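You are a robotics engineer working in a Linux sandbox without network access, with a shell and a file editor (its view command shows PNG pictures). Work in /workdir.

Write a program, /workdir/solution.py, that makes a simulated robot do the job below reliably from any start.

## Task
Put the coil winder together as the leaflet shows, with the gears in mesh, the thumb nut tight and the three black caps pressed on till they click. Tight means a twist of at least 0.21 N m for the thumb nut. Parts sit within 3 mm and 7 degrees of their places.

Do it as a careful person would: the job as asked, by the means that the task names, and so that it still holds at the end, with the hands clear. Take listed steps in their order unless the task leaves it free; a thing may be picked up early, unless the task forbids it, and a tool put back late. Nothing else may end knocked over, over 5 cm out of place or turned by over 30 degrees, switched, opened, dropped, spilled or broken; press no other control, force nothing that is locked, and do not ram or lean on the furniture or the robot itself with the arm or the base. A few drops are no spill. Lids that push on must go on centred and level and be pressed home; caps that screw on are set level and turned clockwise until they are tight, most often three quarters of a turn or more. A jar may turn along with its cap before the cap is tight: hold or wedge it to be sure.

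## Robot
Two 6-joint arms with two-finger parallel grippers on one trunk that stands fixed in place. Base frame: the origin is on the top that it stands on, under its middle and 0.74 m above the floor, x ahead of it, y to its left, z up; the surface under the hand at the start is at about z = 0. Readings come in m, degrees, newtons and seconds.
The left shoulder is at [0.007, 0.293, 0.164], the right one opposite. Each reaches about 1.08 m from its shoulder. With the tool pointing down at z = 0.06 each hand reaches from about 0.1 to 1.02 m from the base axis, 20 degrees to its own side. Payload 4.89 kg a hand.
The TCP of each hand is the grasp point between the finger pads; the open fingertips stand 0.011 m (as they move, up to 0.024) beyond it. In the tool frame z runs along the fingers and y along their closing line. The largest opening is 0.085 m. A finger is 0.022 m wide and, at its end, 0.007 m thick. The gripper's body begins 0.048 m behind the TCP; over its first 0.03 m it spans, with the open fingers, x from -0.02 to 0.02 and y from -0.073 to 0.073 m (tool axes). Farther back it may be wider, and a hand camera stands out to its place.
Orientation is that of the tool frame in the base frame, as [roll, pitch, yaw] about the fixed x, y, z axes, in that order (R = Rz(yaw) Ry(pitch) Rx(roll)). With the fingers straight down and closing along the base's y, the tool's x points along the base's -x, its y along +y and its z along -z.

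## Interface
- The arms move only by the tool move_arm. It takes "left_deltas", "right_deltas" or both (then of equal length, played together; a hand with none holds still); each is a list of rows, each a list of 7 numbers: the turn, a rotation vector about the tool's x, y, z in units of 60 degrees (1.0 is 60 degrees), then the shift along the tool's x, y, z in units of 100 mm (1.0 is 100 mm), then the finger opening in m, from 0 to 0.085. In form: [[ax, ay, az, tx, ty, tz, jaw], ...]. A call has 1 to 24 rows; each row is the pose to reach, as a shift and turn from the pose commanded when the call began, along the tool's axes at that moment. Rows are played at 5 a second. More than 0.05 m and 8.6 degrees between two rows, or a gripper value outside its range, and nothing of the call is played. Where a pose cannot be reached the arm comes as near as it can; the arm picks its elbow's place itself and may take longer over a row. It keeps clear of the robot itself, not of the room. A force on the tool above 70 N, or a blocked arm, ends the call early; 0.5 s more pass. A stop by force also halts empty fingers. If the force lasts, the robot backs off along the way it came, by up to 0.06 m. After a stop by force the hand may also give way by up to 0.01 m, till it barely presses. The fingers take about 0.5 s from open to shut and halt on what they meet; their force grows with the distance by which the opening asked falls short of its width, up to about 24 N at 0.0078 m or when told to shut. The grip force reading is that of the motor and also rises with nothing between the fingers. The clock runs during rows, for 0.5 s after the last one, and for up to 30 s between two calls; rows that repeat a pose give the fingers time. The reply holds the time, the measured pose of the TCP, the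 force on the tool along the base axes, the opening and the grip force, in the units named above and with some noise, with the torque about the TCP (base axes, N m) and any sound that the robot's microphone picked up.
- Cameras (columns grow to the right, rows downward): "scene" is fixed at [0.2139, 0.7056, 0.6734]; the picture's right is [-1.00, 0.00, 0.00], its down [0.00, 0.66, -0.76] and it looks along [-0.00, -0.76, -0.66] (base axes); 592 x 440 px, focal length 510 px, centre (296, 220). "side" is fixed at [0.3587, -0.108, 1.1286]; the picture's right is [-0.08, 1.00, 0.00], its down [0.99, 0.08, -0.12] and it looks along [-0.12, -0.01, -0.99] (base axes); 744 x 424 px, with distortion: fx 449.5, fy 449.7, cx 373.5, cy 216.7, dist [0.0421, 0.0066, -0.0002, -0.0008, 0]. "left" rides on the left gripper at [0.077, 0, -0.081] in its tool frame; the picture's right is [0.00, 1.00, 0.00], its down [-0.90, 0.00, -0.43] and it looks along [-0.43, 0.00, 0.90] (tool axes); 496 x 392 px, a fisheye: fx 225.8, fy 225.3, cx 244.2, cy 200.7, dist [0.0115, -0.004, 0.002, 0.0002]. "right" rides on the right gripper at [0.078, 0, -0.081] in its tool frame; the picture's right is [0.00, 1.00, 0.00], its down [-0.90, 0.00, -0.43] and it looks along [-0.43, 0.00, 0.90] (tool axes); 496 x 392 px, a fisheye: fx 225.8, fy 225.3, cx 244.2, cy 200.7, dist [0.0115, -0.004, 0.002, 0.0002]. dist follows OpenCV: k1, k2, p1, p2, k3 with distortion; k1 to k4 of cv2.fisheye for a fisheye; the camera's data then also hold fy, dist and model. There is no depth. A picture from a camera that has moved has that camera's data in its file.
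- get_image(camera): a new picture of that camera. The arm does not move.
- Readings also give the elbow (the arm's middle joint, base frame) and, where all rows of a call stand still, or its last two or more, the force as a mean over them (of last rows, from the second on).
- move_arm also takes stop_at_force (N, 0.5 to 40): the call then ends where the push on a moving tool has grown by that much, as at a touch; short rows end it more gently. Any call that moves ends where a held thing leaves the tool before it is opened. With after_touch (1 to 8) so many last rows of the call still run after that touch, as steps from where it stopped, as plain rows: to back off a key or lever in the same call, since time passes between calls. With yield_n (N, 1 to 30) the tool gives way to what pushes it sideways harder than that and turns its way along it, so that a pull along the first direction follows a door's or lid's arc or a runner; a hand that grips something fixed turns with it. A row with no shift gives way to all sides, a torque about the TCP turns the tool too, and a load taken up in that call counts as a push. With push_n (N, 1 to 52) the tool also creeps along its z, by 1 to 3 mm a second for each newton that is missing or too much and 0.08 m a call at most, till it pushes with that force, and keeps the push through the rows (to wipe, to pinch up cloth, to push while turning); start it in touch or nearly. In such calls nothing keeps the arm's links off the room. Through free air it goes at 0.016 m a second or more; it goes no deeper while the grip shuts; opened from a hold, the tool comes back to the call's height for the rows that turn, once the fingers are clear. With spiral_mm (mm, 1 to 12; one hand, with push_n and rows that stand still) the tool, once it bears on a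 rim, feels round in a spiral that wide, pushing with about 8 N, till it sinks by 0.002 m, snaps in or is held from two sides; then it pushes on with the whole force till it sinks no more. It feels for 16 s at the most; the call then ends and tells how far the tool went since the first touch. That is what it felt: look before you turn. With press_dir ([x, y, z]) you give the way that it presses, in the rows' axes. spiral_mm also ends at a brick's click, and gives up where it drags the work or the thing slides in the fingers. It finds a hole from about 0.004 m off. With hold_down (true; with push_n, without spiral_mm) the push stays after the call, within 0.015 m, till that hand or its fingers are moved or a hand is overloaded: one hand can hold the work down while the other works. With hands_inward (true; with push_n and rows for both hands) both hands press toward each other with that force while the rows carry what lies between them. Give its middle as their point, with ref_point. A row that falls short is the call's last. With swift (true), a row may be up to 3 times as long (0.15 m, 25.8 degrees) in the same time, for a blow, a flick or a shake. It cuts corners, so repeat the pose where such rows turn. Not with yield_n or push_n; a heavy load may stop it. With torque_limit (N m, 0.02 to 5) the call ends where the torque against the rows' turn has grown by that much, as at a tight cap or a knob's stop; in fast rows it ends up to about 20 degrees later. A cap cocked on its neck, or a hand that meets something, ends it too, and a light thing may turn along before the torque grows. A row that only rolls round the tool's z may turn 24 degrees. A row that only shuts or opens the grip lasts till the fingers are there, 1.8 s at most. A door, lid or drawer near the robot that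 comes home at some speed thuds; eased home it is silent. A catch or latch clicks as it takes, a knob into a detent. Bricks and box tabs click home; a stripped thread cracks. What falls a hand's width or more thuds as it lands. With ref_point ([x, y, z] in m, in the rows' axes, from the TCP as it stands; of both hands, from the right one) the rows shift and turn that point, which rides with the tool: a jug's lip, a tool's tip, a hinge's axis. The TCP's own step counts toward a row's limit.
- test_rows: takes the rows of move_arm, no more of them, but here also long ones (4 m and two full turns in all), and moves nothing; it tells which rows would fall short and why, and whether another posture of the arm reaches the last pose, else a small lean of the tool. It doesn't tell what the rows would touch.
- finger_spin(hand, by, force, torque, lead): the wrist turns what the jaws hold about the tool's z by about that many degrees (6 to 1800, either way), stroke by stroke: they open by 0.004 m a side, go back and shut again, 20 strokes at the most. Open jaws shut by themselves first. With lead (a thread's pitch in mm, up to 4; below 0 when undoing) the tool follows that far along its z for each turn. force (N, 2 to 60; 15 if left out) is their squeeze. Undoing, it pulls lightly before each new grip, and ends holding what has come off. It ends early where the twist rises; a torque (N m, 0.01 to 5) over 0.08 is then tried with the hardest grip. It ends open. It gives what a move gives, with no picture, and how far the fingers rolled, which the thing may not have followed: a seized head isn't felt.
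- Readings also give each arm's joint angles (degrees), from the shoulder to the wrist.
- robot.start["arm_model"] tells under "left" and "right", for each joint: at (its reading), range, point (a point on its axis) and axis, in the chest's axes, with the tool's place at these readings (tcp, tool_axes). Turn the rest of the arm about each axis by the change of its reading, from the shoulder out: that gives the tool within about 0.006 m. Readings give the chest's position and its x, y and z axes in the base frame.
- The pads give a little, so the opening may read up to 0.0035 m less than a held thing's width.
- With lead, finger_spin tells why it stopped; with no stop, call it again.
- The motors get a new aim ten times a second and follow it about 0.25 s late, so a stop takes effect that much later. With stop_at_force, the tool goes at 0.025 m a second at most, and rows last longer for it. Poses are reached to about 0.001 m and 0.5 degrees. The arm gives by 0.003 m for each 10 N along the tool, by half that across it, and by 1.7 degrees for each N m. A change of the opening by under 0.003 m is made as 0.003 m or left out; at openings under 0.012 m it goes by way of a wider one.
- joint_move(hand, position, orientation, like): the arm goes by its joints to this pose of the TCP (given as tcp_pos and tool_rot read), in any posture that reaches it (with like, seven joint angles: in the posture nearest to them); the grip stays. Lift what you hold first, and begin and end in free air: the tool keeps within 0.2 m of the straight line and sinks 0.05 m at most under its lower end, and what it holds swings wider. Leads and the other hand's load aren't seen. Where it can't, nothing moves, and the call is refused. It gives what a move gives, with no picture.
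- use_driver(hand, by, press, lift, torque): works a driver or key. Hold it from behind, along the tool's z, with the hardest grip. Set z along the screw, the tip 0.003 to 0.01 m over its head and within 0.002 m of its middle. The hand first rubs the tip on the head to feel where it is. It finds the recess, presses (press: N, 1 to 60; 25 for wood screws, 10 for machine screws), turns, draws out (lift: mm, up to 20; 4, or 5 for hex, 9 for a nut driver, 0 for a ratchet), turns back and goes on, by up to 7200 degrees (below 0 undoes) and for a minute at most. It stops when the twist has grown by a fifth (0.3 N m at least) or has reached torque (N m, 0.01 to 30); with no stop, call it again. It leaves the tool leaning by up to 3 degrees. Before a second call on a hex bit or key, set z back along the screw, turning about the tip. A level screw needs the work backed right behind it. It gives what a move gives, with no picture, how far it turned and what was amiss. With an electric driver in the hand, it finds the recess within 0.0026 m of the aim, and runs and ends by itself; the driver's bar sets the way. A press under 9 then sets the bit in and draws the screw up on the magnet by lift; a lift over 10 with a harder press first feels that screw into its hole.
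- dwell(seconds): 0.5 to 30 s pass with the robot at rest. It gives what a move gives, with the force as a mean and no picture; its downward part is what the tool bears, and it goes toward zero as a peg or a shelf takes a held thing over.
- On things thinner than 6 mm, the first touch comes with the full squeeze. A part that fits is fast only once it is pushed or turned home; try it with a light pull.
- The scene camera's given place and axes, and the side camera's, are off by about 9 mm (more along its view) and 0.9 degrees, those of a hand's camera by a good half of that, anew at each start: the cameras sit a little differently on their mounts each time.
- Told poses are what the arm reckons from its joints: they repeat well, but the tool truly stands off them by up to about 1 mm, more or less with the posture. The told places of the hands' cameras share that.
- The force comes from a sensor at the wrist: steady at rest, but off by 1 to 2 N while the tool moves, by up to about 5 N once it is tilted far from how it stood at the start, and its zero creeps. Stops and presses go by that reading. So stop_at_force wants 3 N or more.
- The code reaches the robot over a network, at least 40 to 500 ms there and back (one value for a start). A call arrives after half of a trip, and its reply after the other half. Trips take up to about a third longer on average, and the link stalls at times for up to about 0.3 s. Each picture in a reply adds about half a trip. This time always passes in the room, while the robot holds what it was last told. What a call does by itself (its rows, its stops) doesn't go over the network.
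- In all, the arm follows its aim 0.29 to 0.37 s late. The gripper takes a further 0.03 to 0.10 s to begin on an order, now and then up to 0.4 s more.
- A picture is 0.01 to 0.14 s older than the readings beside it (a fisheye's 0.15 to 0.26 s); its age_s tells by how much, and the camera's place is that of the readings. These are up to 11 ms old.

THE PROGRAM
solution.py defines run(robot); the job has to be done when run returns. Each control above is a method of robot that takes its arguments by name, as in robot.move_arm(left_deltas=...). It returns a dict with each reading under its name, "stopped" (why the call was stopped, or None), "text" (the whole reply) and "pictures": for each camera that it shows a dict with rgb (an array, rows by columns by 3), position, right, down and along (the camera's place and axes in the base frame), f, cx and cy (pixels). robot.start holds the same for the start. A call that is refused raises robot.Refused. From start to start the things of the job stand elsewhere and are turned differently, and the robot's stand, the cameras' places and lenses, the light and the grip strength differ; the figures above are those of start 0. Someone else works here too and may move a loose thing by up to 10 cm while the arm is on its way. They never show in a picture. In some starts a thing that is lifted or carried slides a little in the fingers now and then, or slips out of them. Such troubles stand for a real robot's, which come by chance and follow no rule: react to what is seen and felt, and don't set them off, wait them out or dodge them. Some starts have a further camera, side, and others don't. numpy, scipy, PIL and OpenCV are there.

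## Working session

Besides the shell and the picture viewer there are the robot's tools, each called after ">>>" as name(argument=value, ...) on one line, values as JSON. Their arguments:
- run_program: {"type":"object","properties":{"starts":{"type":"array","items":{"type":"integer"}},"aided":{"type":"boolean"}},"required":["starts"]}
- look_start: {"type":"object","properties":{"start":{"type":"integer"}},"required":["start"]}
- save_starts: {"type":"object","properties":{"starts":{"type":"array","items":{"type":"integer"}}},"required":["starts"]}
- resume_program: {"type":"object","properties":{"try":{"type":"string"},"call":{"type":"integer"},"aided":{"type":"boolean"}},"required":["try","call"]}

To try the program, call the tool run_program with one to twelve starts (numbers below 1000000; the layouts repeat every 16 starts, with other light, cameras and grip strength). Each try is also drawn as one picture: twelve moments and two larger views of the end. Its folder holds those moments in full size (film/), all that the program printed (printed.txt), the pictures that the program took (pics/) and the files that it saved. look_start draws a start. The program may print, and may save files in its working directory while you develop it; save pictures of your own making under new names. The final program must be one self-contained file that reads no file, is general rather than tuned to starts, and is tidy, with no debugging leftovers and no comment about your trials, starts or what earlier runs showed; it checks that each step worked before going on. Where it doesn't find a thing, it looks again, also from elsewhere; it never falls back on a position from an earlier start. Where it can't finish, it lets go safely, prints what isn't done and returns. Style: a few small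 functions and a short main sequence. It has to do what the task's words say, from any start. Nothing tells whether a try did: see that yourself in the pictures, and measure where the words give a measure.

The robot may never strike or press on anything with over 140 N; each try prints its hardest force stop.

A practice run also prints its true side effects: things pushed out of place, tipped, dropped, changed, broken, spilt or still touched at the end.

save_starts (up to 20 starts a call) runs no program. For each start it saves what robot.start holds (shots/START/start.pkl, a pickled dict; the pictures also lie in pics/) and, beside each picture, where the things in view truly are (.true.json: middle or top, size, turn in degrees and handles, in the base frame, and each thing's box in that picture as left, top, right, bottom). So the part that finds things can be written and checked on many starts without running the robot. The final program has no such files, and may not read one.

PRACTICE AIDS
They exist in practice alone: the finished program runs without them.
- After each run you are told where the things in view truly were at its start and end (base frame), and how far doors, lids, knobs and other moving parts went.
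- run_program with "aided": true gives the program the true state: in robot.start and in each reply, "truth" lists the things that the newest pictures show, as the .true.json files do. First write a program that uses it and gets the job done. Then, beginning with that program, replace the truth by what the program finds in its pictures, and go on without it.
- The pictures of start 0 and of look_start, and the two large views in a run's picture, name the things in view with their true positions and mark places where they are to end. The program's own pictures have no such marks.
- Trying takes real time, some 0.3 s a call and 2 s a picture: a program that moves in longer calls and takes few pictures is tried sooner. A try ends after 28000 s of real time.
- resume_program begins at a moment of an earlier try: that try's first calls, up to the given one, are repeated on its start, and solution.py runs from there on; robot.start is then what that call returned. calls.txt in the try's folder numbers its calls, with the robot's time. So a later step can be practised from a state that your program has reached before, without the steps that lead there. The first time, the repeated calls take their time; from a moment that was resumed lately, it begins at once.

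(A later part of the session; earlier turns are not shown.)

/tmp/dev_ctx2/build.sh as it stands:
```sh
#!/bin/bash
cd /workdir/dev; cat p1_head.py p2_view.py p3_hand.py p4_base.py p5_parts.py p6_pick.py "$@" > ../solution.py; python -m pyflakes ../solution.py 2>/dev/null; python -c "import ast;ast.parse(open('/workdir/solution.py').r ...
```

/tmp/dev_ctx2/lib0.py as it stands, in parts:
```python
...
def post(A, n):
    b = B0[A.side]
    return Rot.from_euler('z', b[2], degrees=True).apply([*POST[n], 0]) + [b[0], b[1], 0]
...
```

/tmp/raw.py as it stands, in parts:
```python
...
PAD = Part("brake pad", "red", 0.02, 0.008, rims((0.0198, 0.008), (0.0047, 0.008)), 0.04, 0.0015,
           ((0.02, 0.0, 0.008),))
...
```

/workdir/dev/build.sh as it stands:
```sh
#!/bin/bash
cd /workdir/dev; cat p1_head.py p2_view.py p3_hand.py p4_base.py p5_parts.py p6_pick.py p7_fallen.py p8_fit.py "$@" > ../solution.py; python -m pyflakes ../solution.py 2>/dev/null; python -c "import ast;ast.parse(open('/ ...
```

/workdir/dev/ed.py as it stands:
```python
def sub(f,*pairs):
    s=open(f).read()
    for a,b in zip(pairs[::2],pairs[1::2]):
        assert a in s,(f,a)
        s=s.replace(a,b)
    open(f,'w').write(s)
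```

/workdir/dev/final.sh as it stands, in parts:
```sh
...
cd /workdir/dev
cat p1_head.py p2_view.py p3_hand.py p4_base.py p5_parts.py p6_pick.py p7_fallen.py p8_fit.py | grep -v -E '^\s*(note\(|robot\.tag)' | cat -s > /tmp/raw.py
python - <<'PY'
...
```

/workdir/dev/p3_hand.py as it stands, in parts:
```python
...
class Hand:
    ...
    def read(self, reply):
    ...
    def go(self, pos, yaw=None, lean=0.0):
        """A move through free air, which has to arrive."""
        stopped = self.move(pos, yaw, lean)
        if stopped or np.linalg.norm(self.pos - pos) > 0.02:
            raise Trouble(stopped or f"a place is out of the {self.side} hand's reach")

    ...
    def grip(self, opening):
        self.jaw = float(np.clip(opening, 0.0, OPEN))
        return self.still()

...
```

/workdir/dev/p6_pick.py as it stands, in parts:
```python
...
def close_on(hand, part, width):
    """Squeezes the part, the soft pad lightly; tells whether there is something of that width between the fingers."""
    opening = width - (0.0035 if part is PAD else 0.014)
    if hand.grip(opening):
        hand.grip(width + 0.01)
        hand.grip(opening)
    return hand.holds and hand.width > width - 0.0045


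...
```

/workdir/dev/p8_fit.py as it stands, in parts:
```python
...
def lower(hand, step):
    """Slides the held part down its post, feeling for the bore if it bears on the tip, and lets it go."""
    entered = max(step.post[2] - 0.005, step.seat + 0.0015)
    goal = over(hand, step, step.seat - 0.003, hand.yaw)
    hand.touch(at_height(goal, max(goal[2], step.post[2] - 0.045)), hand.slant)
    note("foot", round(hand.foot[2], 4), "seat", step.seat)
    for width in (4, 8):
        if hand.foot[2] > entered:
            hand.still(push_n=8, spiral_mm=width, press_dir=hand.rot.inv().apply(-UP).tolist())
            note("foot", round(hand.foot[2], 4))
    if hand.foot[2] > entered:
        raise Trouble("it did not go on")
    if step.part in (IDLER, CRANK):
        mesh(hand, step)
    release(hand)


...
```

```bash
cd /workdir/dev && grep -n -B9 -A2 "TROUBLE" ../runs/042_start407/log.txt | cut -c1-330; echo; grep -n -B9 -A2 "TROUBLE" ../runs/042_start328/log.txt | cut -c1-250; echo; grep -h "TROUBLE" ../runs/03[2-9]*/log.txt ../runs/042*/log.txt | grep -v "not found" | cut -c1-110 | sort | uniq -c | sort -rn | head -30
```

```text
176-168 l 272s back_out<carry  p=[370.4 339.4 134.5] y=-11.6 t=0.2 F=[-0.1, -0.6, -1.4] Tz=0.0 w=29.1 g=39.6 
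177-169 l 276s travel<carry  p=[327.5 128.6 134.8] y=90.2 t=0.2 F=[0.0, 0.2, -0.1] Tz=0.0 w=28.8 g=40.1 
178-170 l 277s travel<carry  p=[327.6 128.7 127.9] y=90.2 t=0.3 F=[0.7, -0.2, 0.0] Tz=0.02 w=28.8 g=39.6 
179-171 l 279s touch<lower {'stop_at_force': 4} p=[327.6 127.9 116.1] y=90.2 t=0.4 F=[0.5, -0.3, 0.9] Tz=0.02 w=28.8 g=40.2 stopped in row 8 (left hand): FORCE
180-# foot 0.0888 seat 0.0854
181-172 l 284s lower<fit {'push_n': 8, 'spiral_mm': 4, 'press_dir': [0.0069812602979615525, 0.001745285833477191, 0.9999741076557992]} p=[327.7 127.9 115.9] y=90.1 t=0.5 F=[0.1, -0.1, 0.7] Tz=0.01 w=28.8 g=39.8 the left tool went since the first touch: [0.0001, -0.0001, -0.0001] stopped in row 3 (left hand): it sank and bears ag
182-# foot 0.0886
183-173 l 288s lower<fit {'push_n': 8, 'spiral_mm': 8, 'press_dir': [0.008726535498373936, -0.0034905185019137018, 0.9999558309539396]} p=[327.7 127.9 115.8] y=90.1 t=0.3 F=[1.0, -0.6, 0.6] Tz=0.03 w=28.8 g=40.0 the left tool went since the first touch: [-0.0001, 0.0001, -0.0001] stopped in row 3 (left hand): it sank and bears a
184-# foot 0.0885
185:# TROUBLE thumb nut it did not go on
186-174 l 290s rise<back_out  p=[327.6 127.9 135.4] y=90.1 t=0.3 F=[0.9, -1.4, -0.5] Tz=0.01 w=28.8 g=39.9 
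187-# lane [0.45  0.125 0.   ] 30 -0.038 [-0.  0.  0.]
--
322-308 r 687s travel<hover  p=[ 238.1 -186.5  109. ] y=24.1 t=11.9 F=[0.5, 0.6, 0.5] Tz=-0.01 w=85.3 g=0.2 
323-309 r 689s hover<take_upright {'stop_at_force': 5} p=[ 239.3 -186.2  107.1] y=24.1 t=11.9 F=[0.2, 0.7, 0.9] Tz=0.03 w=85.3 g=0.1 
324-310 r LOOK hover<take_upright 
325-# hover [([0.2254, -0.1924, 0.004], np.float64(0.75)), ([0.2158, -0.2744, 0.004], np.float64(0.17)), ([0.2143, -0.2708, 0.004], np.float64(0.05))]
326-312 r 691s take<take_upright  p=[ 235.4 -188.1   91.8] y=23.8 t=12.1 F=[0.2, 0.4, 0.5] Tz=0.04 w=30.4 g=0.2 
327-313 r 694s take<take_upright {'stop_at_force': 5} p=[ 226.7 -192.    47.8] y=23.8 t=12.1 F=[0.4, 1.0, 0.7] Tz=0.05 w=30.4 g=0.0 
328-314 r 696s grip<close_on  p=[ 226.7 -192.    47.9] y=23.8 t=12.1 F=[0.1, 1.2, 0.9] Tz=0.05 w=17.2 g=40.3 
329-316 r 697s rise<back_out  p=[ 227.2 -191.6   99.9] y=23.9 t=11.9 F=[0.2, 1.0, -0.9] Tz=0.01 w=17.2 g=39.6 
330-317 r 699s back_out<put_down  p=[ 345.1 -272.9  127.8] y=23.9 t=12.2 F=[-0.3, 0.5, 0.4] Tz=0.02 w=2.7 g=0.0 stopped in row 6 (right hand): the held thing left the tool;  is now the measured one
331:# TROUBLE chuck pinion stopped in row 6 (right hand): the held thing left the tool; the commanded pose is now the measured one
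332-318 r 700s grip<release  p=[ 345.3 -272.9  127.8] y=23.9 t=12.2 F=[-0.1, 0.7, 0.7] Tz=0.02 w=16.8 g=0.1 
333-320 r 702s rise<release  p=[ 344.7 -273.   188. ] y=23.9 t=12.2 F=[0.1, 0.8, 0.6] Tz=0.02 w=16.8 g=0.0 
--
372-# flat 0 0
373-# lie [ 0.3164 -0.2112  0.0137] tilt 101 to 56 merit 0.81
374-# seize -124 -16.0 slant 85 drawback 0.52
375-360 r 772s rise<travel  p=[ 326.  -230.6  134.9] y=153.7 t=0.3 F=[0.6, 1.5, -0.2] Tz=-0.01 w=28.4 g=0.1 
376-361 r 777s travel<seize  p=[ 325.8 -208.9  135. ] y=-21.2 t=10.3 F=[0.2, 1.4, 0.4] Tz=-0.03 w=28.4 g=0.1 
377-362 r 781s travel<seize  p=[ 326.2 -197.   135.2] y=-123.7 t=16.1 F=[0.5, 0.6, 0.6] Tz=-0.02 w=28.4 g=0.2 
378-363 r 784s seize<righted {'stop_at_force': 6} p=[ 325.6 -197.1   73.7] y=-123.7 t=15.8 F=[0.6, 1.0, 0.3] Tz=0.0 w=28.4 g=0.1 
379-364 r 789s touch<seize {'stop_at_force': 4} p=[ 320.5 -205.    41.5] y=-123.7 t=15.8 F=[1.3, 1.5, 1.6] Tz=-0.01 w=28.4 g=0.0 stopped in row 19 (right hand): FORCE
380-365 r 790s seize<righted  p=[ 320.6 -203.8   42.5] y=-124.2 t=16.4 F=[0.1, 0.9, 0.5] Tz=0.02 w=28.4 g=0.1 
381:# TROUBLE chuck pinion the fingers did not get hold of it
382-366 r 792s grip<release  p=[ 320.6 -203.8   42.5] y=-124.2 t=16.4 F=[0.3, 1.0, 0.1] Tz=0.01 w=42.3 g=0.0 
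383-368 r 794s rise<release  p=[ 320.5 -203.8  102.6] y=-124.2 t=16.1 F=[0.8, 0.9, 0.2] Tz=-0.02 w=42.3 g=0.1 

70-66 l 99s travel<hover  p=[491.6 332.6 134.3] y=-11.3 t=0.2 F=[-1.1, 0.3, 0.1] Tz=0.01 w=84.8 g=0.1 
71-67 l 101s hover<take_upright {'stop_at_force': 5} p=[491.3 333.4 106.6] y=-11.3 t=0.2 F=[-0.6, 0.4, 0.9] Tz=0.0 w=84.8 g=0.0 
72-68 l LOOK hover<take_upright small carton [707, 460, 45] yaw -84.0 tilt 0
73-# hover [([0.4926, 0.3326, 0.004], np.float64(0.72))]
74-70 l 103s take<take_upright  p=[492.5 332.9  91. ] y=-11.8 t=0.3 F=[-0.3, 0.4, 0.4] Tz=0.0 w=67.9 g=0.1 
75-71 l 105s take<take_upright {'stop_at_force': 5} p=[493.2 333.   46. ] y=-11.2 t=0.3 F=[-0.3, 0.5, 0.3] Tz=0.01 w=67.9 g=0.0 
76-72 l 107s grip<close_on  p=[493.2 332.9  46.4] y=-11.2 t=0.3 F=[-1.4, -0.1, 1.4] Tz=0.01 w=53.6 g=41.0 
77-73 l 108s rise<back_out  p=[492.7 333.1  99.6] y=-11.2 t=0.4 F=[-0.5, 0.3, -2.1] Tz=0.0 w=53.6 g=40.7 
78-74 l 110s rise<back_out  p=[492.7 332.9 135.4] y=-11.2 t=0.3 F=[-0.4, 0.5, 0.2] Tz=0.01 w=40.0 g=0.2 stopped in row 3 (left hand): the held thing left the tool;  is now the measured one
79:# TROUBLE spool stopped in row 3 (left hand): the held thing left the tool; the commanded pose is now the measured one
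80-75 l 111s grip<release  p=[492.7 332.9 135.3] y=-11.2 t=0.3 F=[-0.5, 0.3, 0.1] Tz=0.0 w=54.0 g=0.0 
81-76 l 112s rise<release  p=[492.6 332.9 195.4] y=-11.2 t=0.3 F=[-0.5, 0.3, -0.6] Tz=-0.01 w=54.0 g=0.0 
--
265-245 r 586s travel<hover  p=[ 253.  -216.9  109.9] y=46.6 t=3.9 F=[-0.3, 0.2, 0.7] Tz=-0.03 w=85.2 g=0.0 
266-246 r 587s hover<take_upright {'stop_at_force': 5} p=[ 253.9 -216.7  106. ] y=46.6 t=3.9 F=[-0.3, 0.1, 1.3] Tz=0.0 w=85.2 g=0.0 
267-247 r LOOK hover<take_upright 
268-# hover [([0.2504, -0.2194, 0.004], np.float64(0.88)), ([0.2202, -0.3006, 0.004], np.float64(0.19)), ([0.3065, -0.1432, 0.0], np.float64(0.16))]
269-249 r 589s take<take_upright  p=[ 253.  -217.    92.2] y=46.2 t=4.3 F=[0.4, 0.0, 1.2] Tz=-0.01 w=30.0 g=0.1 
270-250 r 592s take<take_upright {'stop_at_force': 5} p=[ 250.7 -218.1   46.4] y=46.6 t=3.7 F=[0.1, -0.2, 1.5] Tz=-0.02 w=30.0 g=0.1 
271-251 r 594s grip<close_on  p=[ 250.6 -218.    46.6] y=46.7 t=3.7 F=[-0.4, 0.2, 1.6] Tz=-0.02 w=16.8 g=41.3 
272-253 r 595s rise<back_out  p=[ 250.8 -218.1   99.8] y=46.7 t=3.9 F=[-0.4, -0.2, 0.3] Tz=-0.03 w=16.8 g=40.9 
273-254 r 596s back_out<put_down  p=[ 370.1 -291.2  135.3] y=46.7 t=3.9 F=[0.0, 0.4, 1.0] Tz=-0.02 w=1.9 g=0.0 stopped in row 6 (right hand): the held thing left the tool;  is now the measured one
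274:# TROUBLE chuck pinion stopped in row 6 (right hand): the held thing left the tool; the commanded pose is now the measured one
275-255 r 598s grip<release  p=[ 370.  -291.1  135.1] y=46.7 t=3.9 F=[-0.5, 0.0, 1.3] Tz=-0.03 w=16.1 g=0.0 
276-257 r 599s rise<release  p=[ 370.2 -291.2  195.6] y=46.7 t=3.9 F=[0.0, 0.0, 0.5] Tz=-0.05 w=16.1 g=0.0 
--
317-298 r 662s rise<travel  p=[ 372.6 -287.1  134.9] y=141.4 t=0.3 F=[-0.5, -0.4, 0.3] Tz=-0.03 w=85.2 g=0.3 
318-299 r 666s travel<hover  p=[ 359.5 -272.8  134.4] y=26.0 t=0.5 F=[-0.1, -0.1, 1.0] Tz=-0.03 w=85.2 g=0.1 
319-300 r 668s hover<take_upright {'stop_at_force': 5} p=[ 358.9 -272.9  106.5] y=26.0 t=0.1 F=[0.2, 0.0, 1.3] Tz=0.0 w=85.2 g=0.1 
320-301 r LOOK hover<take_upright 
321-# hover [([0.3589, -0.2729, 0.004], np.float64(0.74)), ([0.3459, -0.3439, 0.0], np.float64(0.24)), ([0.3446, -0.3422, 0.0], np.float64(0.21))]
322-303 r 670s take<take_upright  p=[ 359.2 -272.9   90.5] y=26.0 t=0.2 F=[-0.6, -0.4, 1.0] Tz=0.0 w=30.0 g=0.0 
323-304 r 672s take<take_upright {'stop_at_force': 5} p=[ 358.9 -272.9   46.6] y=26.6 t=0.3 F=[0.0, -0.5, 0.5] Tz=-0.01 w=30.0 g=0.1 
324-305 r 674s grip<close_on  p=[ 358.8 -272.9   46.7] y=26.5 t=0.3 F=[-0.2, -0.3, 1.0] Tz=-0.02 w=18.0 g=40.8 
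325-306 r 675s rise<back_out  p=[ 358.5 -273.1   99.7] y=26.5 t=0.4 F=[-0.3, 0.0, 0.2] Tz=-0.02 w=2.4 g=0.1 stopped in row 3 (right hand): the held thing left the tool;  is now the measured one
326:# TROUBLE chuck pinion stopped in row 3 (right hand): the held thing left the tool; the commanded pose is now the measured one
327-307 r 677s grip<release  p=[ 358.5 -273.1   99.7] y=26.5 t=0.4 F=[-0.3, 0.2, 0.4] Tz=-0.02 w=16.3 g=0.1 
328-308 r 678s rise<release  p=[ 358.3 -273.   159.7] y=26.5 t=0.2 F=[0.4, -0.4, 0.0] Tz=-0.02 w=16.3 g=0.2 
--
394-371 r 775s travel<hover  p=[ 370.2 -290.8  110.3] y=0.0 t=0.3 F=[-0.1, -0.1, 0.4] Tz=0.0 w=85.2 g=0.0 
395-372 r 777s travel<hover  p=[ 370.3 -290.6  110.4] y=35.5 t=15.9 F=[-0.3, 0.6, 1.0] Tz=0.01 w=85.2 g=0.1 
396-373 r 779s travel<hover  p=[ 236.1 -294.2  109.8] y=35.5 t=15.9 F=[0.3, 0.0, 1.2] Tz=-0.05 w=85.2 g=0.1 
397-374 r 780s hover<take_upright {'stop_at_force': 5} p=[ 236.1 -294.2   99.5] y=35.5 t=15.9 F=[-0.4, 0.6, 0.7] Tz=0.01 w=85.2 g=0.1 
398-375 r LOOK hover<take_upright 
399-# hover [([0.221, -0.3045, 0.004], np.float64(0.8))]
400-377 r 782s take<take_upright  p=[ 235.3 -298.9   84.8] y=20.5 t=16.3 F=[-0.1, 0.4, 0.9] Tz=0.0 w=34.3 g=0.1 
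401-378 r 784s take<take_upright {'stop_at_force': 5} p=[ 223.3 -303.3   41.7] y=20.6 t=16.0 F=[0.4, 0.3, 1.5] Tz=-0.02 w=34.3 g=0.0 
402-379 r 786s grip<close_on  p=[ 223.3 -303.3   41.7] y=20.5 t=16.0 F=[0.3, 0.3, 1.7] Tz=0.0 w=6.5 g=0.1 
403:# TROUBLE idler gear it is not in the hand
404-380 r 787s grip<release  p=[ 223.3 -303.3   41.7] y=20.5 t=16.0 F=[0.4, 0.4, 1.7] Tz=-0.01 w=20.4 g=0.0 
405-382 r 789s rise<release  p=[ 223.5 -304.3  101.7] y=20.5 t=15.9 F=[-0.5, 0.3, 1.0] Tz=-0.01 w=20.4 g=0.1 

     11 # TROUBLE guide pulley a place is out of the left hand's reach
      6 # TROUBLE pressure plate the fingers did not get hold of it
      5 # TROUBLE pressure plate a place is out of the left hand's reach
      3 # TROUBLE brake pad it is not in the hand
      2 # TROUBLE thumb nut it is not tight
      2 # TROUBLE chuck pinion stopped in row 6 (right hand): the held thing left the tool; the commanded pose is now 
      1 # TROUBLE thumb nut it is not in the hand
      1 # TROUBLE thumb nut it did not go on
      1 # TROUBLE spool stopped in row 3 (left hand): the held thing left the tool; the commanded pose is now the meas
      1 # TROUBLE pressure plate stopped in row 4 (left hand): the held thing left the tool; the commanded pose is now
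      1 # TROUBLE pressure plate stopped in row 3 (left hand): the force on the tool passed its limit at 70 N (the rea
      1 # TROUBLE pressure plate stopped in row 17 (left hand): the held thing left the tool; the commanded pose is no
      1 # TROUBLE pressure plate stopped in row 10 (left hand): the held thing left the tool; the commanded pose is no
      1 # TROUBLE pressure plate it is not in the hand
      1 # TROUBLE idler gear it is not in the hand
      1 # TROUBLE guide pulley stopped in row 3 (left hand): the held thing left the tool; the commanded pose is now t
      1 # TROUBLE guide pulley it is not in the hand
      1 # TROUBLE chuck pinion the fingers did not get hold of it
      1 # TROUBLE chuck pinion stopped in row 3 (right hand): the held thing left the tool; the commanded pose is now 
      1 # TROUBLE cap it is not in the hand
      1 # TROUBLE brake pad the fingers met something beside it
      1 # TROUBLE brake pad stopped in row 5 (left hand): the held thing left the tool; the commanded pose is now the 
      1 # TROUBLE brake pad stopped in row 4 (left hand): the held thing left the tool; the commanded pose is now the 
```

```bash
cd /workdir/dev && python - <<'EOF'
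from ed import sub
sub('p8_fit.py', '''    """Slides the held part down its post, feeling for the bore if it bears on the tip, and lets it go."""
    entered = max(step.post[2] - 0.005, step.seat + 0.0015)
''', '''    """Slides the held part down its post, feeling for the bore if it bears on the tip, and lets it go.

    A push would tip the soft pad out of its light grip; let go on the tip, it slides on by itself."""
    entered = step.post[2] + 0.004 if step.part is PAD else max(step.post[2] - 0.005, step.seat + 0.0015)
''')
sub('p6_pick.py', '''    opening = width - (0.0035 if part is PAD else 0.014)
    if hand.grip(opening):
        hand.grip(width + 0.01)
        hand.grip(opening)
    return hand.holds and hand.width > width - 0.0045
''', '''    squeeze, give = (0.0035, 0.0055) if part is PAD else (0.014, 0.0045)
    if hand.grip(width - squeeze):
        hand.grip(width + 0.01)
        hand.grip(width - squeeze)
    return hand.holds and hand.width > width - give
''')
EOF
grep -h -B3 "brake pad it is not in the hand" ../runs/03[2-9]*/log.txt | cut -c1-170; grep -h "passed its limit" ../runs/039*/log.txt | head -2 | cut -c1-520; sed -n '/^def lower/,/^def height_in/p' p8_fit.py
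```

```text
48 l 74s take<take_upright  p=[230.2 336.8  71. ] y=-26.2 t=24.1 F=[-0.1, -1.5, 0.6] Tz=-0.07 w=54.4 g=0.0 
49 l 76s take<take_upright {'stop_at_force': 5} p=[213.2 344.8  30.5] y=-26.2 t=23.8 F=[0.3, -1.4, 0.6] Tz=-0.06 w=54.4 g=0.1 
50 l 78s grip<close_on  p=[213.3 344.8  30.5] y=-26.2 t=23.8 F=[0.1, -1.6, 0.5] Tz=-0.07 w=36.3 g=0.1 
# TROUBLE brake pad it is not in the hand
--
264 l 414s take<take_upright  p=[437.3 294.5  73. ] y=-18.4 t=0.2 F=[-0.6, 0.6, 0.1] Tz=0.02 w=54.0 g=0.0 
265 l 417s take<take_upright {'stop_at_force': 5} p=[436.9 293.6  27. ] y=-18.4 t=0.4 F=[-0.6, 0.6, 0.1] Tz=0.02 w=54.0 g=0.0 
266 l 418s grip<close_on  p=[437.1 293.8  27.5] y=-18.8 t=0.4 F=[-0.3, 0.6, 0.2] Tz=0.03 w=38.5 g=0.2 stopped in row 3 (left hand): the held thing left the tool;  is now 
# TROUBLE brake pad it is not in the hand
--
123 l 198s grip<close_on  p=[343.5 295.8  27.1] y=-23.6 t=0.1 F=[-0.1, 0.1, 0.2] Tz=0.02 w=38.0 g=0.5 stopped in row 3 (left hand): the held thing left the tool;  is now 
124 l 199s grip<close_on  p=[343.5 295.8  27.1] y=-23.6 t=0.1 F=[-0.2, 0.4, 0.1] Tz=0.02 w=50.8 g=0.0 
125 l 201s grip<close_on  p=[343.5 295.8  27.4] y=-23.6 t=0.1 F=[0.1, 0.1, -0.1] Tz=0.02 w=38.4 g=0.1 stopped in row 3 (left hand): the held thing left the tool;  is now 
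# TROUBLE brake pad it is not in the hand
150 l 265s lower<fit {'push_n': 8, 'spiral_mm': 4, 'press_dir': [-0.00523596383141958, 0.003490603566237719, 0.9999801999887297]} p=[327.3 127.2  92.4] y=90.0 t=0.1 F=[-0.9, 0.6, 2.9] Tz=0.01 w=31.2 g=21.1 the left tool went since the first touch: [0.0004, -0.0005, -0.0015]  stopped in row 3 (left hand): the force on the tool passed its limit at 70 N (the readings are from after the stop);  is now the measured one
def lower(hand, step):
    """Slides the held part down its post, feeling for the bore if it bears on the tip, and lets it go.

    A push would tip the soft pad out of its light grip; let go on the tip, it slides on by itself."""
    entered = step.post[2] + 0.004 if step.part is PAD else max(step.post[2] - 0.005, step.seat + 0.0015)
    goal = over(hand, step, step.seat - 0.003, hand.yaw)
    hand.touch(at_height(goal, max(goal[2], step.post[2] - 0.045)), hand.slant)
    note("foot", round(hand.foot[2], 4), "seat", step.seat)
    for width in (4, 8):
        if hand.foot[2] > entered:
            hand.still(push_n=8, spiral_mm=width, press_dir=hand.rot.inv().apply(-UP).tolist())
            note("foot", round(hand.foot[2], 4))
    if hand.foot[2] > entered:
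        raise Trouble("it did not go on")
    if step.part in (IDLER, CRANK):
        mesh(hand, step)
    release(hand)


def height_in(view, step, post):
```

```bash
cd /workdir/dev && ./build.sh spy.py && cat > verdict.py <<'EOF'
import glob,re,sys
for d in sorted(glob.glob(f'/workdir/runs/{sys.argv[1]}')):
    T=open(d+'/log.txt').read()
    tr=[l[10:70] for l in T.split('\n') if l.startswith('# TROUBLE') or l.startswith('# GAVE')]
    pads=[];step=None
    for l in T.split('\n'):
        if l.startswith('# STEP'): step=l[7:]
        if step=='brake pad' and l.startswith('# foot'): pads.append(l.split()[2])
    print(d.split('/')[-1],pads,tr[:8])
EOF
```

```text
(no output)
```

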